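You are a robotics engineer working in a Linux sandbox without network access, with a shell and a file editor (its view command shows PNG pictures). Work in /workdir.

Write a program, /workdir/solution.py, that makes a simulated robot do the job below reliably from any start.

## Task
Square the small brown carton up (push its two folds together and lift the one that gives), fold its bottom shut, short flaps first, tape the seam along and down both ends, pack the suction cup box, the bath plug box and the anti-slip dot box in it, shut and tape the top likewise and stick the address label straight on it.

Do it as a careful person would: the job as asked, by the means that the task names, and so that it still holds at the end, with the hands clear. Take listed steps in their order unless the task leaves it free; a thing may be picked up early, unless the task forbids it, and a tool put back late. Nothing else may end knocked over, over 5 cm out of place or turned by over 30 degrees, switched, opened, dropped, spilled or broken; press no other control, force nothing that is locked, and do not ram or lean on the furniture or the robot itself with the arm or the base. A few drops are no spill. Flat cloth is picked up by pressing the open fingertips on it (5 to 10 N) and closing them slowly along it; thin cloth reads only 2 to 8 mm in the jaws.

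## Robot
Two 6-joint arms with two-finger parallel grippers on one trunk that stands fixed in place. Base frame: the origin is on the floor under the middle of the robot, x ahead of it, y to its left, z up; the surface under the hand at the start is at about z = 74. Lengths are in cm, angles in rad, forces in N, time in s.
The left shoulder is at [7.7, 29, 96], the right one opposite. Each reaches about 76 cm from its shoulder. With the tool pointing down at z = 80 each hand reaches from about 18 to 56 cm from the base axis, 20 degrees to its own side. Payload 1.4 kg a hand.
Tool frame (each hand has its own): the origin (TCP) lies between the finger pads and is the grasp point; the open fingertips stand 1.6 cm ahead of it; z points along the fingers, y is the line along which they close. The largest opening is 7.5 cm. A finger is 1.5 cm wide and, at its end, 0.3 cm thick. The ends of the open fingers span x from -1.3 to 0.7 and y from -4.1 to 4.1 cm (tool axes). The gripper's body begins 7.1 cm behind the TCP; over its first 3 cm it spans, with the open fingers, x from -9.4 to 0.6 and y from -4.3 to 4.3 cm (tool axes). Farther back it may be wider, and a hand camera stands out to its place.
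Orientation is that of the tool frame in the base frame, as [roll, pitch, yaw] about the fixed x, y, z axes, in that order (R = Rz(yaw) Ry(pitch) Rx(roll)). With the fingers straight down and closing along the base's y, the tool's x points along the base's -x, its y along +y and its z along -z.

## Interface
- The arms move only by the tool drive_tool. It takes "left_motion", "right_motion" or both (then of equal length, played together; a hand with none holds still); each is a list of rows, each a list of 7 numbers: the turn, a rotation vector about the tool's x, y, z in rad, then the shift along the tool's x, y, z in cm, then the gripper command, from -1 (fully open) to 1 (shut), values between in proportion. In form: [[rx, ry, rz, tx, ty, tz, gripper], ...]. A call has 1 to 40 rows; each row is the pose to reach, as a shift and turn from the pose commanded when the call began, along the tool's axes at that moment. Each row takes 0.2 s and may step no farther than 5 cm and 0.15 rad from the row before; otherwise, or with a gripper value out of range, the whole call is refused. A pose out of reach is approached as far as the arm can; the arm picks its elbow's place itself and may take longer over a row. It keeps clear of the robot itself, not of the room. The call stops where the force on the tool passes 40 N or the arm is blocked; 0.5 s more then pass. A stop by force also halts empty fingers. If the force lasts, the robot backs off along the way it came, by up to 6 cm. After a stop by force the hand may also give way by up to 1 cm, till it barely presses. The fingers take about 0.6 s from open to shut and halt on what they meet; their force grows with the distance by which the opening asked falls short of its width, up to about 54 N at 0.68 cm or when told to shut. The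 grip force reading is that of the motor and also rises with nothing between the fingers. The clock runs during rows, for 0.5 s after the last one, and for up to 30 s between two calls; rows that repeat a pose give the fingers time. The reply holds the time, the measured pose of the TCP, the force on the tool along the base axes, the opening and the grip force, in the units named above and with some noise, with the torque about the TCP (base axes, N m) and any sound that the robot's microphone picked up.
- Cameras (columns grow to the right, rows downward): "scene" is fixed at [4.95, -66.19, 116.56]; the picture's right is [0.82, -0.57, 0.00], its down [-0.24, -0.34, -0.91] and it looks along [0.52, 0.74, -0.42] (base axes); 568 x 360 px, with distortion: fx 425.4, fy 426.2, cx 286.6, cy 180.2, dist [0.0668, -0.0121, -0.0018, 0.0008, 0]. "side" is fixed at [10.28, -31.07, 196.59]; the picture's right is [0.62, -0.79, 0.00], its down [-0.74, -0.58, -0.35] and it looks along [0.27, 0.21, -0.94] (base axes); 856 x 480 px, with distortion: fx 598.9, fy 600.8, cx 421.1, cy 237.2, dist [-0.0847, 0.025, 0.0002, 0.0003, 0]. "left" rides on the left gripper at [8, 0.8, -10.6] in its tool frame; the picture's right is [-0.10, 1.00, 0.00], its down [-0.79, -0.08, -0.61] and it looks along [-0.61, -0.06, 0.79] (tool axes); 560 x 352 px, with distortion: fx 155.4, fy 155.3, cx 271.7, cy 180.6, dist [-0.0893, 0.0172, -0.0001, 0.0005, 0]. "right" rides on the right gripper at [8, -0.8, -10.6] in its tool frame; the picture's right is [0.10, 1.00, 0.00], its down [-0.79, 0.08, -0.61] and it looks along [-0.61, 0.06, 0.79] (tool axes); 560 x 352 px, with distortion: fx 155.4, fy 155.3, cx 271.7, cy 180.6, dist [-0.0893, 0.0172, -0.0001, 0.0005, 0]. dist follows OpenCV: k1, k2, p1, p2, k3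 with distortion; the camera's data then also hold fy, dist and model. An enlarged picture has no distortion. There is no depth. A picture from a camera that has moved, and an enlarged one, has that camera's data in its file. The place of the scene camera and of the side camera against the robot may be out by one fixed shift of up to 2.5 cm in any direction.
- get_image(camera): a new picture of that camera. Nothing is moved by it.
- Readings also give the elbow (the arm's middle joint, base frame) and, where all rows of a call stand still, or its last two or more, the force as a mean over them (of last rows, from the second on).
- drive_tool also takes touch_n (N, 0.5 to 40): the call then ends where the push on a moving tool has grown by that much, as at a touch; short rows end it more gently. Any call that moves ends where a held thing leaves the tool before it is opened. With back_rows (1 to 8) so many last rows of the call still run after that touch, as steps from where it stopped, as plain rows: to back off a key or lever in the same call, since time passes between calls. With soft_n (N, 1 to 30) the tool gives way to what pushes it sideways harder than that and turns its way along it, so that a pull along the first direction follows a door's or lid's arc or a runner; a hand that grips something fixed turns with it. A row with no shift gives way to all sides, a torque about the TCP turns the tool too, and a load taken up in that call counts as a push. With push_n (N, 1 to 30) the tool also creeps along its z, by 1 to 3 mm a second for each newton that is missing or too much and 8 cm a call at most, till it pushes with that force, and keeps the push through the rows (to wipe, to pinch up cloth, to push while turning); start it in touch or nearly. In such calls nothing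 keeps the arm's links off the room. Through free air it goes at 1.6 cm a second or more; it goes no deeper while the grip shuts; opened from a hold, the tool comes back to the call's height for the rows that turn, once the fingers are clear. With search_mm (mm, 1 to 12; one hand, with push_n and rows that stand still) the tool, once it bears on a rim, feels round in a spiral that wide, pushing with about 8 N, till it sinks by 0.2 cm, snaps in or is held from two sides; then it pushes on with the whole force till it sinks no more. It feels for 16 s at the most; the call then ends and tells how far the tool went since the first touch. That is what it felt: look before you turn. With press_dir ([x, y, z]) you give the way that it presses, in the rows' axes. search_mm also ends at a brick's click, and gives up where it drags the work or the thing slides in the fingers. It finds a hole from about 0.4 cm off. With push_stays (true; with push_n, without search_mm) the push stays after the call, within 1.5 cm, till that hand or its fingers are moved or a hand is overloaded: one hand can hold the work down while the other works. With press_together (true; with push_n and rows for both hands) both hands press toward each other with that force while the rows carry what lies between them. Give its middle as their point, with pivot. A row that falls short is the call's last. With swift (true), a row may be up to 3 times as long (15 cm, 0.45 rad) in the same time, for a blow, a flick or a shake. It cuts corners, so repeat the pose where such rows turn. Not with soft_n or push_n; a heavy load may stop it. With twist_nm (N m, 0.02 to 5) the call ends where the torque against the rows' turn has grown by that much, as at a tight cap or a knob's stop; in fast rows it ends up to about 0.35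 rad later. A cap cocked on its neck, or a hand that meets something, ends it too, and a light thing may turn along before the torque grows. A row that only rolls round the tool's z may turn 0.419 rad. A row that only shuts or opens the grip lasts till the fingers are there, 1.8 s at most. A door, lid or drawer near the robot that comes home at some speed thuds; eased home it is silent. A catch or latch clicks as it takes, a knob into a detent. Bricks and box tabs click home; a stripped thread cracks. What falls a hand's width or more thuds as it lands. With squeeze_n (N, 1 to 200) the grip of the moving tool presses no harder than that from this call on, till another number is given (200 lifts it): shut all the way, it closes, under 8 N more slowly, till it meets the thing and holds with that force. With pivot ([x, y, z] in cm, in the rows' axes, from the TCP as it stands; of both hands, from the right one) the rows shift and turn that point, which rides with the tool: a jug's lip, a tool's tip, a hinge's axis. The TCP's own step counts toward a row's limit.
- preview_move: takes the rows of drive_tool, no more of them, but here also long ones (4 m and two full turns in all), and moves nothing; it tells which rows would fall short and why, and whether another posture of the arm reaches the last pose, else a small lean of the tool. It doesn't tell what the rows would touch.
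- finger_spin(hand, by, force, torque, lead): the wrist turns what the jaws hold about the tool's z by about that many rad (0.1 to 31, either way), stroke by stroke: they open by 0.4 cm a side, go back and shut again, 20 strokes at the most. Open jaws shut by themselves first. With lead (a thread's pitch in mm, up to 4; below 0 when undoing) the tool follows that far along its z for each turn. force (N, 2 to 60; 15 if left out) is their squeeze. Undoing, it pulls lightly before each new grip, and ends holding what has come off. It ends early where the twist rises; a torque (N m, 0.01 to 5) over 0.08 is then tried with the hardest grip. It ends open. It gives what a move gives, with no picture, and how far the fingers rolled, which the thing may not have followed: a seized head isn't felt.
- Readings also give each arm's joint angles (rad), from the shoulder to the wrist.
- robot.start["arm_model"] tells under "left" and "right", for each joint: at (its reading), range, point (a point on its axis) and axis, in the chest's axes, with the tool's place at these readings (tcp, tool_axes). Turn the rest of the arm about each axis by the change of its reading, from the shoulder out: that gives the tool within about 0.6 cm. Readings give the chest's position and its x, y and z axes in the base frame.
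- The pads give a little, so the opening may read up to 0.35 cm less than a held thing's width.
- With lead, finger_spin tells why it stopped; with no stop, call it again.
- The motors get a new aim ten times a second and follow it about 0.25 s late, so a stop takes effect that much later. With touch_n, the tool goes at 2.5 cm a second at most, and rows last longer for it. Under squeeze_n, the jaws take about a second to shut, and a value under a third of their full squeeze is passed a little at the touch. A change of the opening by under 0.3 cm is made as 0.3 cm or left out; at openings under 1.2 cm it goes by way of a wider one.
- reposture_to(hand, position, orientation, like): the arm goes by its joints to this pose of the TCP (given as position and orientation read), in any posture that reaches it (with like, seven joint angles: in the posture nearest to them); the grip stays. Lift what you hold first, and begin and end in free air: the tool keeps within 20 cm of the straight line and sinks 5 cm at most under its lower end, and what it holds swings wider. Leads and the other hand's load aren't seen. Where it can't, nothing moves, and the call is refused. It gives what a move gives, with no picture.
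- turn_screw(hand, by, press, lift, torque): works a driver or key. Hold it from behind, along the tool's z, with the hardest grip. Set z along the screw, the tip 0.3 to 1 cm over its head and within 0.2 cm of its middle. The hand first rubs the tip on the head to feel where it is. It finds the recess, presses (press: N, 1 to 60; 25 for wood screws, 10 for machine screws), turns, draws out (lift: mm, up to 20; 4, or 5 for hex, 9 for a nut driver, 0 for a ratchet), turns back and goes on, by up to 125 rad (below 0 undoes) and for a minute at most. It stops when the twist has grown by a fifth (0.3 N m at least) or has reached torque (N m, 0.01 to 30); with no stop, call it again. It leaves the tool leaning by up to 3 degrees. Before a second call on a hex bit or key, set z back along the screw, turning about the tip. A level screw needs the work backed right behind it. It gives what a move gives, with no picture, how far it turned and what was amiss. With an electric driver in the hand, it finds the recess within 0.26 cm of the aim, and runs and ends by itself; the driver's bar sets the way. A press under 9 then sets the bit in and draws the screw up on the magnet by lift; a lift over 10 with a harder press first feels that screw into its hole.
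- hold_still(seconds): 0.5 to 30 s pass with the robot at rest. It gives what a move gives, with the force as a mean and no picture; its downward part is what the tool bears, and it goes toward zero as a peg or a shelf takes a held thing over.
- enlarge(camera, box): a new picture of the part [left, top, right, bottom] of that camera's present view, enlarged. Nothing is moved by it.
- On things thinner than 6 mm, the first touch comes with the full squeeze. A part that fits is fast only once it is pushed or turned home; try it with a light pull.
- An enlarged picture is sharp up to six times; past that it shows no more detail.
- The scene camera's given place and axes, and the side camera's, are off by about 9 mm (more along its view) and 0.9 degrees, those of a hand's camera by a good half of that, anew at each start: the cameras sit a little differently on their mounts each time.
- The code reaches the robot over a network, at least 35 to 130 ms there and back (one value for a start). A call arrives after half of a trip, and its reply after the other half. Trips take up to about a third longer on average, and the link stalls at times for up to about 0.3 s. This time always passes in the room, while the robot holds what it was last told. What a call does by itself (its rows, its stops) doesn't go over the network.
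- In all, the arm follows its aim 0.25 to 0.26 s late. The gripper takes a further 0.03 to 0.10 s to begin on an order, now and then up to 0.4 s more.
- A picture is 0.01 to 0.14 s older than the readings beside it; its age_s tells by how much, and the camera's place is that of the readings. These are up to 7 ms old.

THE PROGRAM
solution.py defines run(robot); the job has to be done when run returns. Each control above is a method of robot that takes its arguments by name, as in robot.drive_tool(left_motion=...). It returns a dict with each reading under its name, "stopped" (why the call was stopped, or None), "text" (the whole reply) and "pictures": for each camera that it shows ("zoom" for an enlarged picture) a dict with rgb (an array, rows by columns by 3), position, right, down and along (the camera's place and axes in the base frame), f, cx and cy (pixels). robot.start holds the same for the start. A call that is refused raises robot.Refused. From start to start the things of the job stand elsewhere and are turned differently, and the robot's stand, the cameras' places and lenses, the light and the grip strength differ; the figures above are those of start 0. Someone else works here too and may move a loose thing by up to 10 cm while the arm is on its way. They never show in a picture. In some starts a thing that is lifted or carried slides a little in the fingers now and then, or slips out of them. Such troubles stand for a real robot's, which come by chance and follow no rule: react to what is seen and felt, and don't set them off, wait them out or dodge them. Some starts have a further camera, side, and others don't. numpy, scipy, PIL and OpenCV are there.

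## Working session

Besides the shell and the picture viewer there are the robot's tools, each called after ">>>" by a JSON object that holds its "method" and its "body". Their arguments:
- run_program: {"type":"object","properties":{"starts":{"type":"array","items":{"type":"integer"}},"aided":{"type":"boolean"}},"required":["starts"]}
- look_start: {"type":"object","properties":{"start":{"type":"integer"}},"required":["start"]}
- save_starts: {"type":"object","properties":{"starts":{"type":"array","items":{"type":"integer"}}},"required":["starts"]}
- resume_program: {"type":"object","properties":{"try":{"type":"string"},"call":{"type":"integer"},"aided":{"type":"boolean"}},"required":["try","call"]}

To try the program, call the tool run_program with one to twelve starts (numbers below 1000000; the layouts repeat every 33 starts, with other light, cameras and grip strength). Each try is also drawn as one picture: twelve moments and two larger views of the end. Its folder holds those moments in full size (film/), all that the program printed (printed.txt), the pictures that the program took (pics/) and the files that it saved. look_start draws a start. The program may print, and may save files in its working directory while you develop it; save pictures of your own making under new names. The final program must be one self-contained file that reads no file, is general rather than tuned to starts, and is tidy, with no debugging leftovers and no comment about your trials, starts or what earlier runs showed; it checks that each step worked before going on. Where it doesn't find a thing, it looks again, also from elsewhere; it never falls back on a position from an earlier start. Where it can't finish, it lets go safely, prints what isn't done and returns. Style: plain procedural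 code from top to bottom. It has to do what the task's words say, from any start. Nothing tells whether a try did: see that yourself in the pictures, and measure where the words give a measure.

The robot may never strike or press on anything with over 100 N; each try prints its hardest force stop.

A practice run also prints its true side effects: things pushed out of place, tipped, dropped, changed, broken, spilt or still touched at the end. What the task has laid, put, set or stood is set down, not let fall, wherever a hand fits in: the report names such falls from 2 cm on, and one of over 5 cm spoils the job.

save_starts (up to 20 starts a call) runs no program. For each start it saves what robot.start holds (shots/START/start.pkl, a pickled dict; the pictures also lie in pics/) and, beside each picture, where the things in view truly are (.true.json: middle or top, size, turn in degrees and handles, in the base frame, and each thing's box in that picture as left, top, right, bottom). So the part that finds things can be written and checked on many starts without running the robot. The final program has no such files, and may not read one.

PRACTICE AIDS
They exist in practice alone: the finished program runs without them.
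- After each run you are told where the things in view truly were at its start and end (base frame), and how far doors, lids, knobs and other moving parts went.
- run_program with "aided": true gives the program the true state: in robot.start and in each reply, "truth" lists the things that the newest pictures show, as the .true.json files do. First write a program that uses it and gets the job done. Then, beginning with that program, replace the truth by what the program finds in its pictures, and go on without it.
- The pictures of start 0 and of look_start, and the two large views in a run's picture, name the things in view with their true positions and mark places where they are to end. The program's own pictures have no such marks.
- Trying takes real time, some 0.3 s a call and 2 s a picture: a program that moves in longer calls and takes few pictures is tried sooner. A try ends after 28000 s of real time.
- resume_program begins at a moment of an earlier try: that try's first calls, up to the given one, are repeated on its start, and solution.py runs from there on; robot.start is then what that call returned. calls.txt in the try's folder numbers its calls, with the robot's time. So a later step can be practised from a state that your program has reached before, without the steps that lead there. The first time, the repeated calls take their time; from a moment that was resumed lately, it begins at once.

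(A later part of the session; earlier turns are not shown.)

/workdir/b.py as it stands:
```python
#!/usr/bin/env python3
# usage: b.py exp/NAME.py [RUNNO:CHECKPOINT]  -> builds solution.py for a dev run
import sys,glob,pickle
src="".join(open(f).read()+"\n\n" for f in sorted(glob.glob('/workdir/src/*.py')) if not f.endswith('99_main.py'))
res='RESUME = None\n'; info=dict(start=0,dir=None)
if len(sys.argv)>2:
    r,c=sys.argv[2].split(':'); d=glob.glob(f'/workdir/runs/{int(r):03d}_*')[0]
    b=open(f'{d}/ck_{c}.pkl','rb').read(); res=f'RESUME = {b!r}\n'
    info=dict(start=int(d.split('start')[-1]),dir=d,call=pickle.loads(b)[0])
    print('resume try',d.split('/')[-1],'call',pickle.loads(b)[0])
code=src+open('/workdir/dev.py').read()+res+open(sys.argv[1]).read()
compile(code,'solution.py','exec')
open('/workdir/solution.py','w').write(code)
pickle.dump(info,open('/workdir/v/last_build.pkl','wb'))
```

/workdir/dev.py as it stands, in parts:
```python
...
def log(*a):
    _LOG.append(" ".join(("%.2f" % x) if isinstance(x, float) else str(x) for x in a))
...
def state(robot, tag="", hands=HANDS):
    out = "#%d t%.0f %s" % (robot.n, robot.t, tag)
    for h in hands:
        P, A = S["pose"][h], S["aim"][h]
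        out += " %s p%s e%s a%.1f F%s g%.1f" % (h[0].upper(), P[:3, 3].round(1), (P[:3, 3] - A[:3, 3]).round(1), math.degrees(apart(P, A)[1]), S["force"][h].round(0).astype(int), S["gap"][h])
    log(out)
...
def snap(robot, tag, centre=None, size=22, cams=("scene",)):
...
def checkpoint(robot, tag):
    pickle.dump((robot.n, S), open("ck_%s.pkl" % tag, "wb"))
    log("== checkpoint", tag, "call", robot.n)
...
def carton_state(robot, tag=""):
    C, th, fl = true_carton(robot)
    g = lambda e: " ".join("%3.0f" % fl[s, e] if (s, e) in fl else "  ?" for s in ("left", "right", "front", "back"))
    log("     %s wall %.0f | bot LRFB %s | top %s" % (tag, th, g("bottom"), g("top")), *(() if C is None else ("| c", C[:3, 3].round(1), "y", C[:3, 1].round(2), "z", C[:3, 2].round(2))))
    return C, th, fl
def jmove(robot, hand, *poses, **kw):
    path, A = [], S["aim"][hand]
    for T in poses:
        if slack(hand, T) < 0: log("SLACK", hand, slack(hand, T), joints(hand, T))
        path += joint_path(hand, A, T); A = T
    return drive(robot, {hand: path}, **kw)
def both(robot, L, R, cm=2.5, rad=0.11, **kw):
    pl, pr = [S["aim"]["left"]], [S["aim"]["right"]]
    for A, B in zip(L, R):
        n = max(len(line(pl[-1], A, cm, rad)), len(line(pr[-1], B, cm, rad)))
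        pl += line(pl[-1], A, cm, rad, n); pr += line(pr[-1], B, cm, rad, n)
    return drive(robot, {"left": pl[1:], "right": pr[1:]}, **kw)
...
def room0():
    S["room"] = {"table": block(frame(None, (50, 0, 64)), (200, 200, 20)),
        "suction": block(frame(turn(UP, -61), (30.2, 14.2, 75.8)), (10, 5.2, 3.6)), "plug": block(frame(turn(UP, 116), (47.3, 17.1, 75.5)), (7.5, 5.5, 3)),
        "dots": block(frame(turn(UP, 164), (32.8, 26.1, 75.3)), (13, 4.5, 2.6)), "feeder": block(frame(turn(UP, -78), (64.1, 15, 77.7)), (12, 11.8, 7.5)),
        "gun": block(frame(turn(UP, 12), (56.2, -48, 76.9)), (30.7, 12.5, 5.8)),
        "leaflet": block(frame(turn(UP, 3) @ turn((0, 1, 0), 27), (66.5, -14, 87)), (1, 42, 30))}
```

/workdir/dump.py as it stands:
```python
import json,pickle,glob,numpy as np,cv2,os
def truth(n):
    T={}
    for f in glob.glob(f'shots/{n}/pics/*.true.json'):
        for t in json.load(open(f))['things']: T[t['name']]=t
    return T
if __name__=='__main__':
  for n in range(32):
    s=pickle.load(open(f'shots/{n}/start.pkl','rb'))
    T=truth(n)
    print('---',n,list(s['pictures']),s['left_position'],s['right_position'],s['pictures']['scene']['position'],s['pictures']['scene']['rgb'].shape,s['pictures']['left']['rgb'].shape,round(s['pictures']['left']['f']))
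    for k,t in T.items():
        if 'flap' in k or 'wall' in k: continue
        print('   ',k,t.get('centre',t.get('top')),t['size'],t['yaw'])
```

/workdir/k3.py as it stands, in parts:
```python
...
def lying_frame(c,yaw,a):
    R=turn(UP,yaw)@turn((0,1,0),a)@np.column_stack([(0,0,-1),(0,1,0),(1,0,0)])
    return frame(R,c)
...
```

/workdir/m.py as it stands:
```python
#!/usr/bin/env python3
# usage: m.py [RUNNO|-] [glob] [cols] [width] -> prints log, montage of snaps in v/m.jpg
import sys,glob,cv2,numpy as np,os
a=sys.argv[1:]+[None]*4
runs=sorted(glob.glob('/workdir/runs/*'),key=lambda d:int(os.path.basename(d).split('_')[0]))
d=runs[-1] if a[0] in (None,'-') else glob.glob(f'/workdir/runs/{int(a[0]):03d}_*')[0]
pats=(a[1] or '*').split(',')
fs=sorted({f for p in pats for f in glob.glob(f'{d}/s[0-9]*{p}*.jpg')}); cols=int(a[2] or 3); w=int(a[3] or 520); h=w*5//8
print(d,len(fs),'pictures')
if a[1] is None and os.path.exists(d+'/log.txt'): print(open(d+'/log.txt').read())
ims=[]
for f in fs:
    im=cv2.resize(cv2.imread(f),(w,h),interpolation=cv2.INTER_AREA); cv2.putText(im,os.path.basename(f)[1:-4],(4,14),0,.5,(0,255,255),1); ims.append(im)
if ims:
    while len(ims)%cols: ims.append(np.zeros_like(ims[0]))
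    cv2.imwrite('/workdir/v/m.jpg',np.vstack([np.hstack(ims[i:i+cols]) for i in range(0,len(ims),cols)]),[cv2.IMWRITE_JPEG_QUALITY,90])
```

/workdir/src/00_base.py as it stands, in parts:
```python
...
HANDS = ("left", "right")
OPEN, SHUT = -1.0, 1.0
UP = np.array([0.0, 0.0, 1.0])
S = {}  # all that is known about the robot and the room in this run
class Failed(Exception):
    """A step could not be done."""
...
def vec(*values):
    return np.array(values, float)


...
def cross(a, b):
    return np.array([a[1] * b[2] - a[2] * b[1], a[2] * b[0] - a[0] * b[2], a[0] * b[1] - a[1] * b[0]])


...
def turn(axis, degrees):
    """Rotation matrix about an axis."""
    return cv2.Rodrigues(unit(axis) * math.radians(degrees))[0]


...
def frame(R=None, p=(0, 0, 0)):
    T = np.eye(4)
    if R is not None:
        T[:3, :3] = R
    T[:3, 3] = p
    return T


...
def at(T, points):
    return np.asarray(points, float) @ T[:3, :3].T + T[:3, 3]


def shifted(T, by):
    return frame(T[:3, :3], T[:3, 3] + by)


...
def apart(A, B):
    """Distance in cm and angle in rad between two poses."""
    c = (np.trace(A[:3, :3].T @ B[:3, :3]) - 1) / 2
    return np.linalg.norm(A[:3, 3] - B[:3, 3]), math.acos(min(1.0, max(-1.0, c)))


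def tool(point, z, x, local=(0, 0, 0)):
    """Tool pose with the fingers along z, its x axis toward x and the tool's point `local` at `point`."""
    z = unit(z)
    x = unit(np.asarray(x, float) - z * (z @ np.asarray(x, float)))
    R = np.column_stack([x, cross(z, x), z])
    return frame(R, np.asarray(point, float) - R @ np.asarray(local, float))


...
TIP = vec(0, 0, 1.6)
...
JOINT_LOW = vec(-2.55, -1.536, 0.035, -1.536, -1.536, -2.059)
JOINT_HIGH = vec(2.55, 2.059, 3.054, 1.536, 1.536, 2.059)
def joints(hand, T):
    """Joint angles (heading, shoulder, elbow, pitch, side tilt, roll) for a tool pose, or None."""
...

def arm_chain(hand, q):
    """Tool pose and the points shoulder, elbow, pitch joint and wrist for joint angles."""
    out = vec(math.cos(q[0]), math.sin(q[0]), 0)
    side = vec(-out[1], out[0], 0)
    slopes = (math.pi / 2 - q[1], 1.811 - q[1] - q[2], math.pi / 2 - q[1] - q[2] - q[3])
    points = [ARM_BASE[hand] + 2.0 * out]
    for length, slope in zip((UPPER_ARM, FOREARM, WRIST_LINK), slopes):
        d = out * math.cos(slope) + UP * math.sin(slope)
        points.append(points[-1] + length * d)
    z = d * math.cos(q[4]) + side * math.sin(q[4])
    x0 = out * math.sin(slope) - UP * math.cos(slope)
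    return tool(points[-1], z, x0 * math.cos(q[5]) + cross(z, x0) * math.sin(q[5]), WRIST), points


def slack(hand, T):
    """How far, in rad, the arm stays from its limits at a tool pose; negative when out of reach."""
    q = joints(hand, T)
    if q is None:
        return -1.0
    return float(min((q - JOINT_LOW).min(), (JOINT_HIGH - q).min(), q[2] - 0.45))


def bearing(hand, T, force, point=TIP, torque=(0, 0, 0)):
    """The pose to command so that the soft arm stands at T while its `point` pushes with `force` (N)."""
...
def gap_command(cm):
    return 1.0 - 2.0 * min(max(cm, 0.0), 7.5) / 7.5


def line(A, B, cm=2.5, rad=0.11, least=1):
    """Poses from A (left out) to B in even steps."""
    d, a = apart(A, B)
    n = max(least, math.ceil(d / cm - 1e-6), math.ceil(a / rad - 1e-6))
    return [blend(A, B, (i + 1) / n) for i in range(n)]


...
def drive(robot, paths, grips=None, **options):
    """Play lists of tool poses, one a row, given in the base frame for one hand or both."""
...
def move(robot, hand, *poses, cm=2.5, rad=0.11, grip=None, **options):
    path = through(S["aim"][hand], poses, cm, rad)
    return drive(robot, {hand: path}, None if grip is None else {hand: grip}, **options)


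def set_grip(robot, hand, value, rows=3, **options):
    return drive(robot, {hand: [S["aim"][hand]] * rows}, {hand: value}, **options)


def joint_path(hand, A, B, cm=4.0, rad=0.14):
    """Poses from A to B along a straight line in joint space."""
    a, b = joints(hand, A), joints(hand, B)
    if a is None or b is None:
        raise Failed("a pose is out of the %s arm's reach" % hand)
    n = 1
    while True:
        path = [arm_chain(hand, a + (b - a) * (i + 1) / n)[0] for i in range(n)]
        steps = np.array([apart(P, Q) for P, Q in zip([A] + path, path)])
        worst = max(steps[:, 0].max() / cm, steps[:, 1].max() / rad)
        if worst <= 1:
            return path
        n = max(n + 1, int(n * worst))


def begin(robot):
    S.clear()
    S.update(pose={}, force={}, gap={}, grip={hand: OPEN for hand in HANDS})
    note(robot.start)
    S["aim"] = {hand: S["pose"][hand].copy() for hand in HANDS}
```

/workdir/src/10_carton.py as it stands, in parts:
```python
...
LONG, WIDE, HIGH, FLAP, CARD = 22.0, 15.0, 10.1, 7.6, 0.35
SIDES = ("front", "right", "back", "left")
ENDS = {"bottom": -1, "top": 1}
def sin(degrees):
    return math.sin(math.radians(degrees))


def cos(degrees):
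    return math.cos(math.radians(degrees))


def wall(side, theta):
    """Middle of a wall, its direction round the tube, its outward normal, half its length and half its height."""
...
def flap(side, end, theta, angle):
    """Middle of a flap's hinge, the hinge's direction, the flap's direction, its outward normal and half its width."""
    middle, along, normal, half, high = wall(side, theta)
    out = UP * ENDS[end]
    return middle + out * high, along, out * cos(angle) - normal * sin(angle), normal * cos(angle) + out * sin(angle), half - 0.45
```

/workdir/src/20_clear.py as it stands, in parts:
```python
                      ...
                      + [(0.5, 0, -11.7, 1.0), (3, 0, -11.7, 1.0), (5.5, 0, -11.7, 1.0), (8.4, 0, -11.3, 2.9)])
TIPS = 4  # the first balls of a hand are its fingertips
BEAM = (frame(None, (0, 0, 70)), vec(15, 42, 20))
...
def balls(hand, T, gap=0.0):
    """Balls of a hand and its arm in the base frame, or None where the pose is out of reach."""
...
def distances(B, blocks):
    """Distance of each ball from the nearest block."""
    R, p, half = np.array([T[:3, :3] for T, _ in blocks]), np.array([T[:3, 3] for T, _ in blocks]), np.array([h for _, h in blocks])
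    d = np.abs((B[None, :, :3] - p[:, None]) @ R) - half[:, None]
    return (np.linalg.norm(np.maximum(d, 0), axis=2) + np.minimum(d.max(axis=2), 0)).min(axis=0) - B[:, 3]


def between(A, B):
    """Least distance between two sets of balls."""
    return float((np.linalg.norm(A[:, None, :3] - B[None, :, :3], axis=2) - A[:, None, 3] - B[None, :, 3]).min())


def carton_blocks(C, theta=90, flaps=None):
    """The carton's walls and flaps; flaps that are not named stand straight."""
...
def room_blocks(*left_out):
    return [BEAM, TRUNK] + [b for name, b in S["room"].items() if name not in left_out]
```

View /workdir/v/m.jpg

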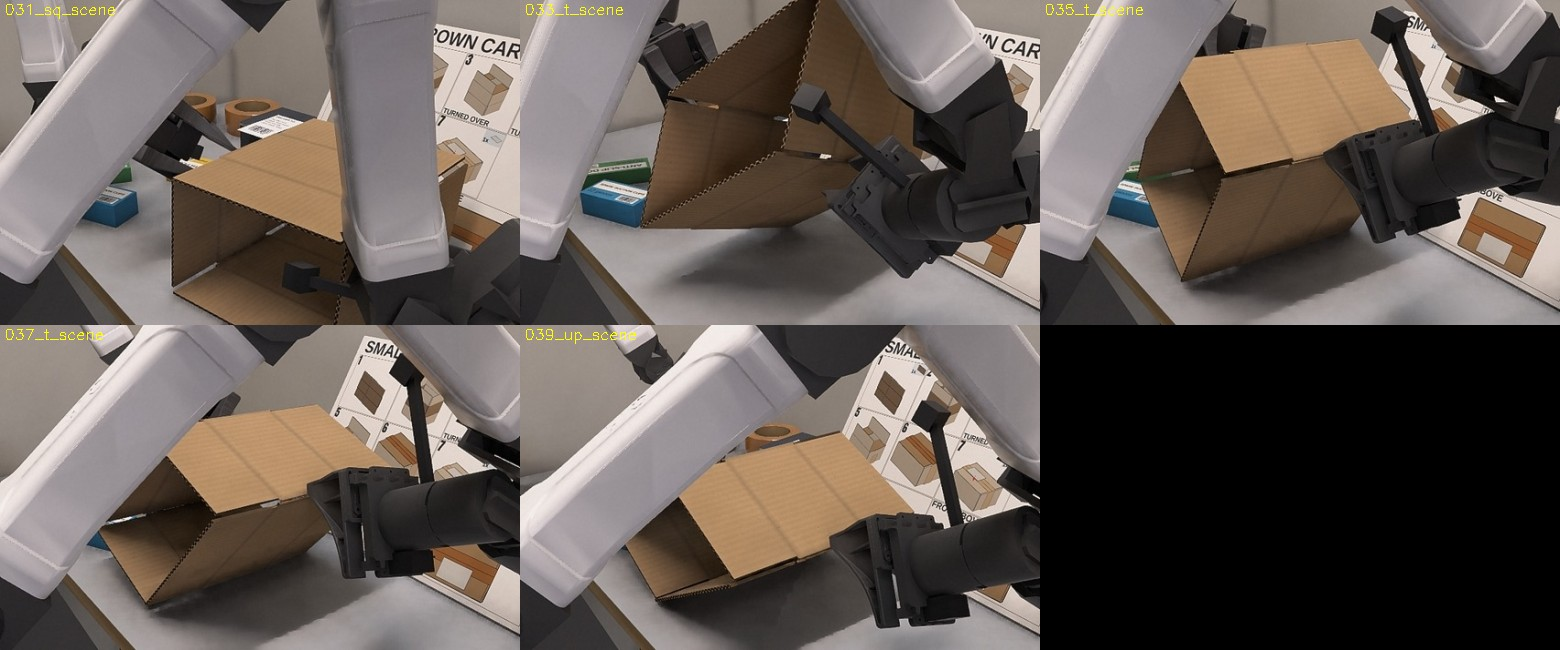

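```bash
cd /workdir && cat > k4.py <<'E'
exec(open('k3.py').read().split("if __name__")[0])
def pinch(C,side,x0,al,sg):
    z=vec(sin(al),0,cos(al)); return C@tool((x0,side*11.175,-10.4),z,cross(vec(0,sg,0),z))
def best(hand,c0,c1,yaw0):
    out=[]
    for yaw1 in range(-150,181,30):
     Cs=[lying_frame((c0[0]+(c1[0]-c0[0])*t,c0[1]+(c1[1]-c0[1])*t,74+h),yaw0+(yaw1-yaw0)*u,a) for t,u,a,h in ((0,0,0,7.85),(1,1,88,13),(.4,.2,30,13.5),(.7,.6,60,15.2))]
     for side in (1,-1):
      for sg in (1,-1):
        for al in range(0,61,10):
          for x0 in (-4,0):
            row=[]
            for C in Cs:
                T=pinch(C,side,x0,al,sg); sl=slack(hand,T)
                if sl<0: row.append(sl); break
                B=balls(hand,T,0.4); cb=carton_blocks(C); i=10 if side==1 else 4
                d=min(distances(B,room_blocks()).min()-1, distances(B[20:],cb).min(), distances(B[:20],cb[:i]+cb[i+1:]).min())
                row.append(min(sl,d*0.2))
            out.append((round(float(min(row)),2),yaw1,side,sg,al,x0,[round(float(r),2) for r in row]))
    out.sort(reverse=True); seen={}
    for o in out:
        if o[0]>0.03: seen.setdefault(o[1],o)
    return list(seen.values())[:5]
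for c0,c1,yaw0 in [((44,-18),(40,-12),8),((36,-18),(36,-12),0),((50,-25),(48,-20),40),((36,-15),(36,-10),-45)]:
    for hand in HANDS:
        print(c0,yaw0,hand)
        for b in best(hand,c0,c1,yaw0): print('    ',b)
E
time python3 k4.py
```

```text
(44, -18) 8 left
(44, -18) 8 right
(36, -18) 0 left
(36, -18) 0 right
(50, -25) 40 left
(50, -25) 40 right
(36, -15) -45 left
(36, -15) -45 right
     (0.04, -120, 1, -1, 60, 0, [0.18, 0.18, 0.04, 0.18])
real	0m3.687s
user	0m3.598s
sys	0m0.116s
```

```bash
cd /workdir && cat > k4.py <<'E'
exec(open('k3.py').read().split("if __name__")[0])
def pinch(C,y0,psi,sg,bend):
    hinge=vec(-7.675,y0,-5.05); d=vec(sin(bend),0,cos(bend)); n=vec(cos(bend),0,-sin(bend))
    z=d*cos(psi)+vec(0,sin(psi),0); return C@tool(hinge-d*6,z,cross(sg*n,z))
def best(hand,c0,c1,yaw0):
    out=[]
    for yaw1 in range(-90,91,30):
     Cs=[lying_frame((c0[0]+(c1[0]-c0[0])*t,c0[1]+(c1[1]-c0[1])*t,74+h),yaw0+(yaw1-yaw0)*u,a) for t,u,a,h in ((0,0,0,7.85),(1,1,85,13.3),(.4,.2,35,13.8),(.7,.6,60,15.2))]
     for sg in (1,-1):
       for psi in range(-30,31,15):
        for bend in (15,30,45):
          for y0 in (-4,0,4):
            row=[]
            for C,b in zip(Cs,(bend,0,0,0)):
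                T=pinch(C,y0,psi,sg,b); sl=slack(hand,T)
                if sl<0: row.append(sl); break
                B=balls(hand,T,0.4); cb=carton_blocks(C,90,{("back","bottom"):-b}); i=7
                d=min(distances(B,room_blocks()).min()-1, distances(B[20:],cb).min(), distances(B[:20],cb[:i]+cb[i+1:]).min())
                row.append(min(sl,d*0.2))
            out.append((round(float(min(min(row),.2)-bend/300),2),yaw1,sg,psi,bend,y0,[round(float(r),2) for r in row]))
    out.sort(reverse=True); seen={}
    for o in out:
        if o[0]>-0.08: seen.setdefault(o[1],o)
    return list(seen.values())[:4]
for c0,c1,yaw0 in [((44,-18),(40,-12),8),((36,-18),(36,-12),0),((50,-25),(48,-20),40),((36,-15),(36,-10),-45)]:
    for hand in HANDS:
        print(c0,yaw0,hand)
        for b in best(hand,c0,c1,yaw0): print('    ',b)
E
time python3 k4.py
```

```text
(44, -18) 8 left
(44, -18) 8 right
     (0.11, 60, 1, -15, 15, 0, [0.16, 0.18, 0.26, 0.26])
     (0.07, -30, 1, 15, 30, 4, [0.17, 0.21, 0.71, 0.67])
     (0.07, -60, 1, 15, 30, 4, [0.17, 0.28, 0.78, 0.53])
     (0.07, -90, 1, 15, 30, 4, [0.17, 0.29, 0.83, 0.32])
(36, -18) 0 left
(36, -18) 0 right
     (0.05, 60, 1, -15, 45, 0, [0.28, 0.25, 0.26, 0.26])
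     (0.05, 0, 1, 30, 45, 4, [0.22, 0.22, 0.22, 0.22])
     (0.05, -30, 1, 30, 45, 4, [0.22, 0.22, 0.22, 0.22])
     (0.05, -60, 1, 30, 45, 4, [0.22, 0.22, 0.22, 0.22])
(50, -25) 40 left
(50, -25) 40 right
     (0.15, 90, -1, -15, 15, 4, [0.21, 0.33, 0.84, 0.59])
     (0.15, 60, -1, -30, 15, -4, [0.22, 0.22, 0.22, 0.22])
     (-0.01, -30, -1, 15, 15, -4, [0.22, 0.04, 0.13, 0.13])
     (-0.07, 30, 1, -15, 15, 0, [0.09, -0.02])
(36, -15) -45 left
     (0.15, 90, -1, -30, 15, 4, [0.32, 0.3, 0.36, 0.3])
     (0.15, 60, -1, -30, 15, 4, [0.32, 0.62, 0.57, 0.46])
     (0.15, 30, -1, -30, 15, 4, [0.32, 0.64, 0.74, 0.75])
     (0.15, 0, -1, -30, 15, 4, [0.32, 0.34, 0.65, 0.8])
(36, -15) -45 right
     (0.05, 0, 1, 30, 45, 4, [0.22, 0.22, 0.22, 0.22])
     (0.05, -30, 1, 30, 45, 4, [0.22, 0.22, 0.22, 0.22])
     (0.05, -60, 1, 30, 45, 4, [0.22, 0.22, 0.22, 0.22])
     (0.05, -90, 1, 30, 45, 4, [0.22, 0.22, 0.22, 0.22])
real	0m4.571s
user	0m4.584s
sys	0m0.109s
```

```bash
cd /workdir && cat > exp/t2.py <<'E'
def pinch(C,y0,psi,sg,bend,back=0,below=0):
    hinge=vec(-7.675,y0,-5.05); d=vec(sin(bend),0,cos(bend)); n=vec(cos(bend),0,-sin(bend))
    z=d*cos(psi)+vec(0,sin(psi),0); return C@tool(hinge-d*6-z*back+n*below,z,cross(sg*n,z))
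def lying_frame(c,yaw,a):
    return frame(turn(UP,yaw)@turn((0,1,0),a)@np.column_stack([(0,0,-1),(0,1,0),(1,0,0)]),c)
def experiment(robot):
    room0()
    C, th, _ = carton_state(robot)
    S["dev_centre"] = vec(42, -12, 88)
    c0, yaw0 = C[:3, 3], math.degrees(math.atan2(C[1, 2], C[0, 2]))
    def box(t):
        a = np.interp(t, (0, .9, 1), (0, 88, 88))
        h = 12.65 * sin(a) + 7.85 * cos(a) + np.interp(t, (0, .2, .9, 1), (0, 1.2, 1.2, -0.3))
        k = min(1, t * 1.4); u = np.interp(t, (0, .3, .9), (0, .1, 1))
        return lying_frame((c0[0] + (41 - c0[0]) * k, c0[1] + (-14 - c0[1]) * k, 74 + h), yaw0 + (50 - yaw0) * u, a)
    g = (0, -15, 1)
    jmove(robot, "right", shifted(pinch(C, *g, 20, 5, 1), UP * 5), pinch(C, *g, 20, 5, 1), grips={"right": gap_command(6)})
    move(robot, "right", pinch(C, *g, 20, 0, 1)); state(robot, "in", ["right"]); snap(robot, "in", size=30)
    drive(robot, {"right": line(S["aim"]["right"], pinch(C, *g, 20), least=5)}, {"right": SHUT}); state(robot, "shut", ["right"]); carton_state(robot); snap(robot, "shut", size=30)
    for ts in (np.linspace(.05, .4, 8), np.linspace(.45, .9, 10), np.linspace(.95, 1, 2)):
        move(robot, "right", *[bearing("right", pinch(box(t), *g, np.interp(t, (0, .25), (20, 0))), UP * 1) for t in ts], cm=2, rad=.1)
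        state(robot, "t%.1f" % ts[-1], ["right"]); carton_state(robot); log("   want", box(ts[-1])[:3, 3], box(ts[-1])[:3, 2]); snap(robot, "t", size=30)
    set_grip(robot, "right", gap_command(3))
    move(robot, "right", pinch(box(1), *g, 0, 5))
    carton_state(robot); snap(robot, "up", size=30)
    checkpoint(robot, "up")
E
./b.py exp/t2.py 25:square && ./dry.py
```

```text
resume try 025_start0 call 27
drive 8 right slack -0.02 row 1 [ 0.71  0.61  0.9   1.55 -0.25 -1.74] [ 44.58  -7.72 102.75]
real time 0 s, calls 41, sim 16 s
```

>>> {"method": "resume_program", "body": {"try": "025_start0", "call": 27, "aided": true}}

```text
start 0: the program ran to its end; ended at 81 s after 14 calls; force stops 0; side effects: none; picture: runs/027_start0/film.png
truly, at the start (base frame, cm): suction cup box middle [30.2, 14.2, 75.8], turned -61.0 degrees; small brown carton inside top [39.8, -7.0, 81.8], turned -87.0 degrees; bath plug box middle [47.3, 17.1, 75.5], turned 116.0 degrees; anti-slip dot box middle [32.8, 26.1, 75.3], turned 164.0 degrees; address label middle [60.8, 14.3, 81.5], turned -78.0 degrees; small brown carton left bottom flap middle [35.6, -3.7, 74.8], turned to 0.0 degrees (shut 90.0, open 0.0); small brown carton front bottom flap middle [35.4, -7.3, 74.2], turned to 0.0 degrees (shut 90.0, open 0.0); small brown carton back bottom flap middle [36.1, -22.2, 75.1], turned to 0.0 degrees (shut 90.0, open 0.0); small brown carton left wall middle [44.1, -3.3, 74.8], turned to 2.0 degrees (shut 90.0, open 0.0); small brown carton right bottom flap middle [36.6, -25.7, 74.4], turned to -0.0 degrees (shut 90.0, open 0.0); small brown carton back wall middle [44.9, -21.8, 75.1], turned to 178.0 degrees (shut 90.0, open 0.0); small brown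 carton right wall middle [45.1, -25.3, 74.4], turned to 2.0 degrees (shut 90.0, open 0.0); small brown carton left top flap middle [52.6, -2.9, 74.8], turned to 0.0 degrees (shut 90.0, open 0.0); small brown carton front top flap middle [53.1, -6.4, 74.2], turned to 0.0 degrees (shut 90.0, open 0.0); small brown carton back top flap middle [53.8, -21.4, 75.1], turned to 0.0 degrees (shut 90.0, open 0.0); label feeder middle [64.1, 15.0, 77.7], turned -78.0 degrees
truly, at the end (base frame, cm): small brown carton middle [35.3, -19.2, 86.6], turned -40.0 degrees; suction cup box middle [30.2, 14.2, 75.8], turned -61.0 degrees; small brown carton inside top [40.2, -13.3, 91.1], turned -40.0 degrees; bath plug box middle [47.3, 17.1, 75.5], turned 116.0 degrees; anti-slip dot box middle [32.8, 26.1, 75.3], turned 164.0 degrees; address label middle [60.8, 14.3, 81.5], turned -78.0 degrees; small brown carton back bottom flap middle [46.2, -8.5, 95.5], turned to 1.0 degrees (shut 90.0, open 0.0); small brown carton left bottom flap middle [32.3, -6.5, 95.1], turned to -0.0 degrees (shut 90.0, open 0.0); small brown carton right bottom flap middle [49.3, -21.1, 95.1], turned to -0.0 degrees (shut 90.0, open 0.0); small brown carton back wall middle [46.3, -8.5, 86.6], turned to 95.5 degrees (shut 90.0, open 0.0); small brown carton front bottom flap middle [35.3, -19.1, 95.5], turned to 0.7 degrees (shut 90.0, open 0.0); small brown carton left wall middle [32.3, -6.5, 86.6], turned to 84.5 degrees (shut 90.0, open 0.0); small brown carton right wall middle [49.3, -21.1, 86.6], turned to 84.5 degrees (shut 90.0, open 0.0); small brown carton left top flap middle [32.3, -6.5, 78.2], turned to -0.0 degrees (shut 90.0, open 0.0); small brown carton back top flap middle [46.3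, -8.5, 77.8], turned to 0.1 degrees (shut 90.0, open 0.0); small brown carton right top flap middle [49.3, -21.1, 78.2], turned to -0.0 degrees (shut 90.0, open 0.0)
truly, parts that move: small brown carton left bottom flap turns from 90 (shut) to 0 (open) degrees: 0 at the start, 0 to 0 on the way, -0 at the end; small brown carton front bottom flap turns from 90 (shut) to 0 (open) degrees: 0 at the start, 0 to 0.7 on the way, 0.7 at the end; small brown carton back bottom flap turns from 90 (shut) to 0 (open) degrees: 0 at the start, -12.1 to 1.1 on the way, 1 at the end; small brown carton left wall turns from 90 (shut) to 0 (open) degrees: 2 at the start, 2 to 86.8 on the way, 84.5 at the end; small brown carton right bottom flap turns from 90 (shut) to 0 (open) degrees: -0 at the start, -0 to -0 on the way, -0 at the end; small brown carton back wall turns from 90 (shut) to 0 (open) degrees: 178 at the start, 93.2 to 178 on the way, 95.5 at the end; small brown carton right wall turns from 90 (shut) to 0 (open) degrees: 2 at the start, 2 to 86.8 on the way, 84.5 at the end; small brown carton left top flap turns from 90 (shut) to 0 (open) degrees: 0 at the start, 0 to 0 on the way, -0 at the end
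```

```bash
cd /workdir && ./m.py
```

```text
/workdir/runs/027_start0 6 pictures
      wall 87 | bot LRFB  -0  -0   ?   0 | top  -0  -0   ?  -0 | c [ 44.5 -18.7  81.8] y [-0.15  0.99  0.  ] z [ 0.99  0.15 -0.  ]
#29 t66 in R p[ 33.5 -20.6  90.6] e[-0.1 -0.2  0. ] a0.3 F[-1 -1  1] g6.0
#31 t68 shut R p[ 34.1 -20.3  92. ] e[0.2 0.  0.5] a2.8 F[ 0  0 -1] g0.3
      wall 85 | bot LRFB  -0  -0   1 -12 | top  -0  -0   4   0 | c [ 44.6 -18.3  82.2] y [-0.15  0.99  0.  ] z [ 0.99  0.15 -0.08]
#33 t71 t0.4 R p[ 38.8 -17.4 102.1] e[-0.4 -0.1 -0.6] a0.7 F[-1  0 -2] g0.3
      wall 84 | bot LRFB  -0  -0   1  -1 | top  -0  -0   ?   0 | c [ 42.5 -15.5  88.8] y [-0.34  0.94 -0.01] z [ 0.74  0.26 -0.62]
   want [ 42.54 -16.08  89.27] [ 0.73  0.25 -0.63]
#35 t76 t0.9 R p[45.8 -8.6 99.8] e[-0.  -0.1 -0. ] a1.3 F[-2 -2 -2] g0.3
      wall 84 | bot LRFB  -0  -0   1  -2 | top  -0  -0   ?   0 | c [ 40.9 -13.6  87.7] y [-0.76  0.65 -0.  ] z [ 0.05  0.06 -1.  ]
   want [ 41.   -14.    88.12] [ 0.02  0.03 -1.  ]
#37 t77 t1.0 R p[45.8 -8.5 98.5] e[-0.  -0.1  0.2] a1.0 F[-1  0  0] g0.3
      wall 84 | bot LRFB  -0  -0   1   1 | top  -0  -0   ?   0 | c [ 40.7 -13.9  86.8] y [-0.76  0.65 -0.  ] z [ 0.01  0.01 -1.  ]
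   want [ 41.   -14.    86.62] [ 0.02  0.03 -1.  ]
      wall 84 | bot LRFB  -0  -0   1   1 | top  -0  -0   ?   0 | c [ 40.8 -13.8  86.6] y [-0.76  0.65 -0.  ] z [ 0. -0. -1.]
== checkpoint up call 41
real time 19 s, calls 41, sim 80 s
```

View /workdir/v/m.jpg

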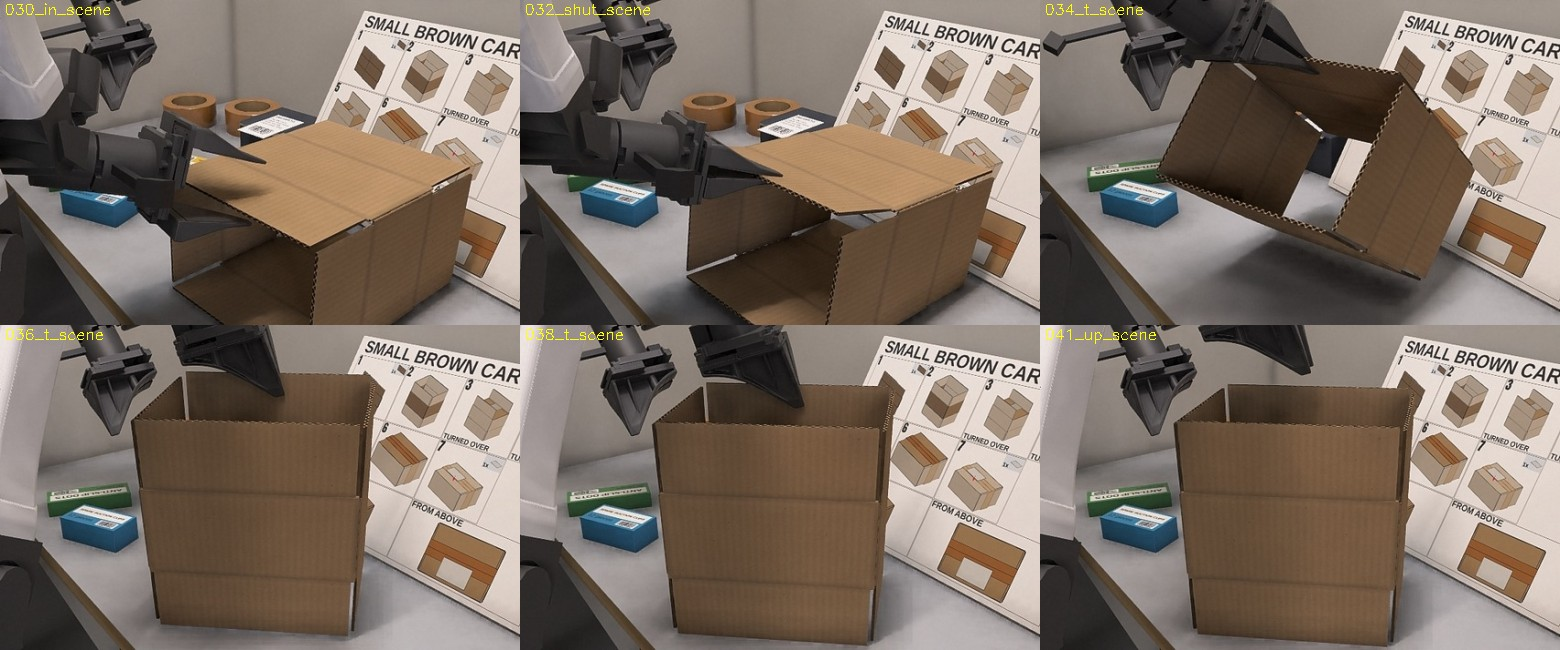

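```bash
cd /workdir && cat >> src/20_clear.py <<'E'


def margin(hand, T, gap=0.0, near=(), left_out=()):
    """Room to spare at a pose, in cm; 0.1 rad to a joint's limit counts as 1 cm. The fingertips may touch `near`."""
    spare = 10 * slack(hand, T)
    if spare < 0:
        return spare - 2
    B = balls(hand, T, gap)
    spare = min(spare, distances(B, room_blocks(*left_out)).min())
    return min(spare, distances(B[2 * TIPS:], near).min()) if near else spare


def leanings(most, rolls=range(0, 360, 30)):
    """Orientations of a tool that points down, leaning by up to `most` degrees."""
    found = []
    for lean in range(0, most + 1, 15):
        for way in range(0, 360, 30 if lean else 360):
            tilt = turn((cos(way), sin(way), 0), lean)
            found += [tilt @ tool((0, 0, 0), -UP, (cos(roll), sin(roll), 0))[:3, :3] for roll in rolls]
    return found


def tip_at(point, R, local=TIP):
    return frame(R, point - R @ local)
E
sed -i 's/^TIPS = 4  # the first balls of a hand are its fingertips/TIPS = 4  # so many balls of each finger make up its tip/' src/20_clear.py
cat > exp/_fold.py <<'E'
def arc(C, th, side, end, a, r=5.8, along=0, off=0.3):
    hinge, d, out, n, _ = flap(side, end, th, a)
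    return at(C, hinge + out * r + n * off + d * along), C[:3, :3] @ n
def choose_pair(C, th, end, sides, keys, rest):
    best = []
    for order in (sides, sides[::-1]):
        options = {}
        for hand, side in zip(HANDS, order):
            near = [carton_blocks(C, th, {**rest, (sides[0], end): a, (sides[1], end): a}) for a in keys]
            o = []
            for R in leanings(45):
                m = 9
                for a, nb in zip(keys, near):
                    m = min(m, margin(hand, tip_at(arc(C, th, side, end, a, off=0.6)[0], R), 0, nb))
                    if m < 0: break
                if m > 0: o.append((m, R))
            o.sort(key=lambda e: -e[0])
            options[hand] = [(m, R, [balls(hand, tip_at(arc(C, th, side, end, a)[0], R)) for a in (keys[0], 90)]) for m, R in o[:25]]
        for ml, Rl, Bl in options["left"]:
            for mr, Rr, Br in options["right"]:
                gap = min(between(a[4:], b[4:]) for a, b in zip(Bl, Br))
                best.append((min(ml, mr, gap / 2) + 0.1 * (ml + mr), order, Rl, Rr, ml, mr, gap))
    b = max(best, key=lambda e: e[0]); log("! pair", b[0], b[1], b[2][:, 2], b[2][:, 0], b[3][:, 2], b[3][:, 0], b[4:])
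    return dict(zip(HANDS, b[1])), dict(zip(HANDS, b[2:4]))
E
cat > exp/f1.py <<'E'
def experiment(robot):
    C, th, _ = carton_state(robot)
    S["dev_centre"] = vec(41, -14, 92)
    end = "bottom"; rest = {}
    for sides, keys, stages in ((("left", "right"), (0, 45, 90, 130), ((0, 15, 30, 45), (60, 75, 90), (105, 120, 135, 145))), (("front", "back"), (0, 45, 90), ((0, 15, 30, 45), (60, 75, 90), (100,)))):
        who, R = choose_pair(C, th, end, sides, keys, rest)
        P = lambda h, a, off=0.3: tip_at(arc(C, th, who[h], end, a, off=off)[0], R[h])
        for h in HANDS:
            A = S["aim"][h]
            jmove(robot, h, shifted(P(h, 0, 3), UP * 4), P(h, 0, 3), grips={h: SHUT})
        snap(robot, "pre", size=28)
        for st in stages:
            both(robot, [P("left", a) for a in st], [P("right", a) for a in st], cm=1)
            state(robot, "a%d" % st[-1]); carton_state(robot)
        snap(robot, "fold", size=28)
        back = [a for a in range(stages[-1][-1] - 15, 20, -15)] if sides[0] == "front" else [120, 105, 90]
        both(robot, [P("left", a) for a in back], [P("right", a) for a in back], cm=1)
        both(robot, *[[shifted(S["aim"][h], UP * (10 if sides[0] == "left" else 3))] for h in HANDS])
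        C, th, rest = carton_state(robot); snap(robot, "rest", size=28)
        checkpoint(robot, sides[0])
E
cat exp/_fold.py exp/f1.py > /tmp/e.py; ./b.py /tmp/e.py 27:up && time ./dry.py
```

```text
resume try 027_start0 call 41
drive 2 right slack -0.01 row 0 [ 0.6   0.61  0.9   1.54 -0.16 -1.77] [ 46.32 -10.75 102.44]
Traceback (most recent call last):
  File "solution.py", line 440, in run
    experiment(robot)
    ~~~~~~~~~~^^^^^^^
  File "solution.py", line 539, in experiment
    jmove(robot, h, shifted(P(h, 0, 3), UP * 4), P(h, 0, 3), grips={h: SHUT})
    ~~~~~^^^^^^^^^^^^^^^^^^^^^^^^^^^^^^^^^^^^^^^^^^^^^^^^^^^^^^^^^^^^^^^^^^^^
  File "solution.py", line 488, in jmove
    path += joint_path(hand, A, T); A = T
            ~~~~~~~~~~^^^^^^^^^^^^
  File "solution.py", line 226, in joint_path
    raise Failed("a pose is out of the %s arm's reach" % hand)
Failed: a pose is out of the left arm's reach

real time 2 s, calls 51, sim 15 s

real	0m2.351s
user	0m2.310s
sys	0m0.121s
```

```bash
cd /workdir && cat > src/20_clear.py <<'E'
# ---------------------------------------------------------------- keeping clear
# A hand and its arm are a set of balls (x, y, z, radius); the things of the room are blocks (pose, half sizes).

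FINGER_BALLS = np.repeat([  # y is counted outward from the pad
    (-0.4, 0.1, 1.35, 0.25), (0.35, 0.1, 1.35, 0.25), (0.2, 0.3, -1.0, 0.4), (-2.0, 0.25, -0.5, 0.4),
    (-3.7, 0.45, -2.6, 0.5), (-0.1, 0.7, -3.3, 0.7), (-5.5, 0.7, -4.0, 0.7), (-8.5, 0.9, -5.3, 0.9),
    (-0.5, 1.1, -5.4, 1.1), (-3.5, 1.1, -5.2, 1.1)], 2, axis=0)
FINGER_SIDES = np.tile((1, -1), len(FINGER_BALLS) // 2)
BODY_BALLS = np.array([(x, y, -8.3, 2.2) for x in (-1.2, -4.4, -7.6) for y in (-2.6, 0, 2.6)]
                      + [(-4.4, 0, z, 3.3) for z in (-12, -15.5, -19)]
                      + [(0.5, 0, -11.7, 1.0), (3, 0, -11.7, 1.0), (5.5, 0, -11.7, 1.0), (8.4, 0, -11.3, 2.9)])
LINK_BALLS = np.array([(0, 0, 1 - t, t, 3.8) for t in (0, 0.5, 1)]  # shares of shoulder, elbow, pitch joint and wrist
                      + [(0, 1 - t, t, 0, 4.0) for t in np.linspace(0, 0.85, 6)] + [(1 - t, t, 0, 0, 4.2) for t in (0.5, 0.75)])
TIPS, FINGERS = 8, len(FINGER_BALLS)  # so many of a hand's first balls are its fingertips and its fingers
ROBOT_BLOCKS = [(frame(None, (0, 0, 70)), vec(15, 42, 20)), (frame(None, (-4, 0, 110)), vec(12, 12, 40))]


def block(T, size):
    return T, np.asarray(size, float) / 2


def packed(blocks):
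    return np.array([T[:3, :3] for T, _ in blocks]), np.array([T[:3, 3] for T, _ in blocks]), np.array([half for _, half in blocks])


def room(*left_out):
    """All that a hand must keep clear of, but for the named things."""
    return packed(ROBOT_BLOCKS + [b for name, blocks in S["room"].items() if name not in left_out for b in blocks])


def balls_at(hand, q, gap, load=None):
    T, points = arm_chain(hand, q)
    own = np.vstack([FINGER_BALLS, BODY_BALLS] + ([] if load is None else [load]))
    own[:FINGERS, 1] = (own[:FINGERS, 1] + gap / 2) * FINGER_SIDES
    own[:, :3] = at(T, own[:, :3])
    return np.vstack([own, np.column_stack([LINK_BALLS[:, :4] @ np.array(points), LINK_BALLS[:, 4]])])


def balls(hand, T, gap=0.0, load=None):
    """Balls of a hand, its load and its arm in the base frame."""
    return balls_at(hand, reached(hand, T), gap, load)


def distances(B, blocks):
    """Distance of each ball from the nearest of the packed blocks."""
    R, p, half = blocks
    d = np.abs((B[None, :, :3] - p[:, None]) @ R) - half[:, None]
    return (np.linalg.norm(np.maximum(d, 0), axis=2) + np.minimum(d.max(axis=2), 0)).min(axis=0) - B[:, 3]


def between(A, B):
    """Least distance between two sets of balls."""
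    return float((np.linalg.norm(A[:, None, :3] - B[None, :, :3], axis=2) - A[:, None, 3] - B[None, :, 3]).min())


def carton_blocks(C, theta=90, flaps=None, without=None):
    """The carton's walls and flaps; flaps that are not named stand straight."""
    blocks = []
    for side in SIDES:
        middle, along, normal, half, high = wall(side, theta)
        blocks.append((C @ frame(np.column_stack([along, normal, cross(along, normal)]), middle), vec(half + CARD, CARD / 2, high)))
        for end in ENDS:
            hinge, along, out, normal, half = flap(side, end, theta, (flaps or {}).get((side, end), 0))
            if (side, end) != without:
                blocks.append((C @ frame(np.column_stack([along, out, cross(along, out)]), hinge + out * FLAP / 2), vec(half, FLAP / 2, CARD / 2)))
    return blocks


def margin(hand, T, far, near=None, gap=0.0, touching=TIPS, load=None):
    """Room to spare at a pose in cm, where 0.1 rad to a joint's limit counts as 1 cm. The first balls may touch `near`."""
    spare = 10 * slack(hand, T)
    if spare < 0:
        return spare - 2
    B = balls(hand, T, gap, load)
    spare = min(spare, distances(B, far).min())
    return spare if near is None else min(spare, distances(B[touching:], near).min())


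def leanings(most, rolls=range(0, 360, 30)):
    """Orientations of a tool that points down, leaning by up to `most` degrees."""
    found = []
    for lean in range(0, most + 1, 15):
        for way in range(0, 360, 30 if lean else 360):
            tilt = turn((cos(way), sin(way), 0), lean)
            found += [tilt @ tool((0, 0, 0), -UP, (cos(roll), sin(roll), 0))[:3, :3] for roll in rolls]
    return found


def tip_at(point, R, local=TIP):
    return frame(R, point - R @ local)


def other(hand):
    return HANDS[1 - HANDS.index(hand)]


def standing(hand):
    """Balls of a hand where it is now."""
    return balls(hand, S["pose"][hand], S["gap"][hand], S["load"].get(hand))


def route(hand, start, goal, gap, left_out=(), wanted=2.5):
    """Joint angles on a free way from one pose to another: straight if it can be, else from two random trees."""
    blocks, load, partner = room(*left_out), S["load"].get(hand), standing(other(hand))
    ends = [np.clip(reached(hand, T), JOINT_LOW + 0.02, JOINT_HIGH - 0.02) for T in (start, goal)]

    def spare(B):
        return np.minimum(distances(B, blocks), (np.linalg.norm(B[:, None, :3] - partner[None, :, :3], axis=2) - partner[:, 3]).min(axis=1) - B[:, 3] - 1)

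    marks = [(B, spare(B)) for B in (balls_at(hand, q, gap, load) for q in ends)]

    def free(a, b):
        count = int(np.abs((b - a) * vec(50, 50, 40, 25, 20, 12)).sum() / 2.0) + 1
        for i in sorted(range(1, count + 1), key=lambda i: -(i & -i)):
            B = balls_at(hand, a + (b - a) * i / count, gap, load)
            need = np.minimum(*[had - 0.3 + 0.12 * np.linalg.norm(B[:, :3] - M[:, :3], axis=1) for M, had in marks])
            if (spare(B) < np.minimum(need, wanted)).any():
                return False
        return True

    if free(*ends):
        return ends
    dice = np.random.default_rng(0)
    trees = [[(q, None)] for q in ends]
    low, high = np.maximum(JOINT_LOW + 0.08, (-1.6, -0.6, 0.6, -9, -1.3, -9)), np.minimum(JOINT_HIGH - 0.08, (1.6, 1.5, 2.7, 9, 1.3, 9))
    for step in range(2500):
        tree, facing = trees[step % 2], trees[1 - step % 2]
        aim = dice.uniform(low, high) if step % 3 == 0 else np.clip(tree[dice.integers(len(tree))][0] + dice.normal(0, 0.3, 6), low, high)
        node = min(tree, key=lambda n: np.abs(n[0] - aim).sum())
        q = node[0] + (aim - node[0]) * min(1.0, dice.uniform(0.1, 0.5) / (np.abs(aim - node[0]).max() + 1e-9))
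        if not free(node[0], q):
            continue
        tree.append((q, node))
        meeting = min(facing, key=lambda n: np.abs(n[0] - q).sum())
        if free(q, meeting[0]):
            halves = [[], []]
            for half, node in zip(halves, (tree[-1], meeting)):
                while node:
                    half.append(node[0])
                    node = node[1]
            way = halves[step % 2][::-1] + halves[1 - step % 2]
            short = [0]
            while short[-1] < len(way) - 1:
                short.append(next(j for j in range(len(way) - 1, short[-1], -1) if j == short[-1] + 1 or free(way[short[-1]], way[j])))
            return [way[i] for i in short]
    raise Failed("the %s hand finds no free way" % hand)


def travel(robot, hand, goal, grip=None, left_out=(), cm=4.0, rad=0.14):
    """Take a hand to a pose through free air."""
    gap = S["gap"][hand] if grip is None else max(S["gap"][hand], (1 - grip) * 3.75)
    way = route(hand, S["aim"][hand], goal, gap, left_out)
    poses = [S["aim"][hand]] + [arm_chain(hand, q)[0] for q in way[1:]]
    path = [T for A, B in zip(poses, poses[1:]) for T in joint_path(hand, A, B, cm, rad)]
    reply = drive(robot, {hand: path}, None if grip is None else {hand: grip})
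    if apart(S["pose"][hand], poses[-1])[0] > 3.5:
        raise Failed("the %s hand was stopped on its way" % hand)
    return reply
E
python3 - <<'E'
s=open('/workdir/src/00_base.py').read()
s=s.replace('''def arm_chain(hand, q):''','''def reached(hand, T):
    q = joints(hand, T)
    if q is None:
        raise Failed("a pose is out of the %s arm's reach" % hand)
    return q


def arm_chain(hand, q):''')
s=s.replace('''    q = joints(hand, T)
    if q is None:
        raise Failed("a pose is out of the %s arm's reach" % hand)
    load = np.zeros(6)''','''    q = reached(hand, T)
    load = np.zeros(6)''')
s=s.replace('''    a, b = joints(hand, A), joints(hand, B)
    if a is None or b is None:
        raise Failed("a pose is out of the %s arm's reach" % hand)
''','''    a, b = reached(hand, A), reached(hand, B)
''')
s=s.replace("S.update(pose={}, force={}, gap={}, grip=","S.update(pose={}, force={}, gap={}, load={}, room={}, grip=")
open('/workdir/src/00_base.py','w').write(s)
s=open('/workdir/dev.py').read()
s+='''    S["room"] = {k: [v] for k, v in S["room"].items()}; S.setdefault("load", {})
def see_carton(robot, tag=""):
    C, th, fl = carton_state(robot, tag)
    if C is None: C = S["C"]
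    S["flaps"] = {**S.get("flaps", {}), **fl}; S["C"] = C
    S["room"]["carton"] = carton_blocks(C, th, S["flaps"])
    return C, th, S["flaps"]
'''
open('/workdir/dev.py','w').write(s)
s=open('/workdir/exp/_fold.py').read()
s=s.replace("near = [carton_blocks(C, th, {**rest, (sides[0], end): a, (sides[1], end): a}) for a in keys]","near = [packed(carton_blocks(C, th, {**rest, (sides[0], end): a, (sides[1], end): a})) for a in keys]; far = room('carton')")
s=s.replace("m = 9\n","m = margin(hand, tip_at(arc(C, th, side, end, 0, off=2.5)[0] + UP, R), far, near[0])\n").replace("R), 0, nb))","R), far, nb))")
open('/workdir/exp/_fold.py','w').write(s)
s=open('/workdir/exp/f1.py').read()
s=s.replace("    C, th, _ = carton_state(robot)","    room0(); C, th, _ = see_carton(robot)").replace("C, th, rest = carton_state","C, th, rest = see_carton")
s=s.replace("jmove(robot, h, shifted(P(h, 0, 3), UP * 4), P(h, 0, 3), grips={h: SHUT})","travel(robot, h, P(h, 0, 2.5), SHUT)")
open('/workdir/exp/f1.py','w').write(s)
E
cat exp/_fold.py exp/f1.py > /tmp/e.py; ./b.py /tmp/e.py 27:up && time ./dry.py; grep '!' /tmp/dry/log.txt
```

```text
resume try 027_start0 call 41
! pair 0.40 ('left', 'right') [-0.   -0.71 -0.71] [ 0.5   0.61 -0.61] [ 0.13  0.22 -0.97] [ 0.51 -0.85 -0.13] (np.float64(0.25537450150432406), np.float64(1.1951733989554065), 1.7382458536834928)
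! pair 1.93 ('back', 'front') [ 0.25 -0.43 -0.87] [-0.87 -0.5   0.  ] [ 0.35  0.61 -0.71] [-0.74 -0.28 -0.61] (np.float64(1.8975557012201858), np.float64(2.8877436399289453), 2.901309979309977)
real time 2 s, calls 61, sim 39 s
! pair 0.40 ('left', 'right') [-0.   -0.71 -0.71] [ 0.5   0.61 -0.61] [ 0.13  0.22 -0.97] [ 0.51 -0.85 -0.13] (np.float64(0.25537450150432406), np.float64(1.1951733989554065), 1.7382458536834928)
! pair 1.93 ('back', 'front') [ 0.25 -0.43 -0.87] [-0.87 -0.5   0.  ] [ 0.35  0.61 -0.71] [-0.74 -0.28 -0.61] (np.float64(1.8975557012201858), np.float64(2.8877436399289453), 2.901309979309977)
real	0m2.811s
user	0m2.896s
sys	0m0.069s
```

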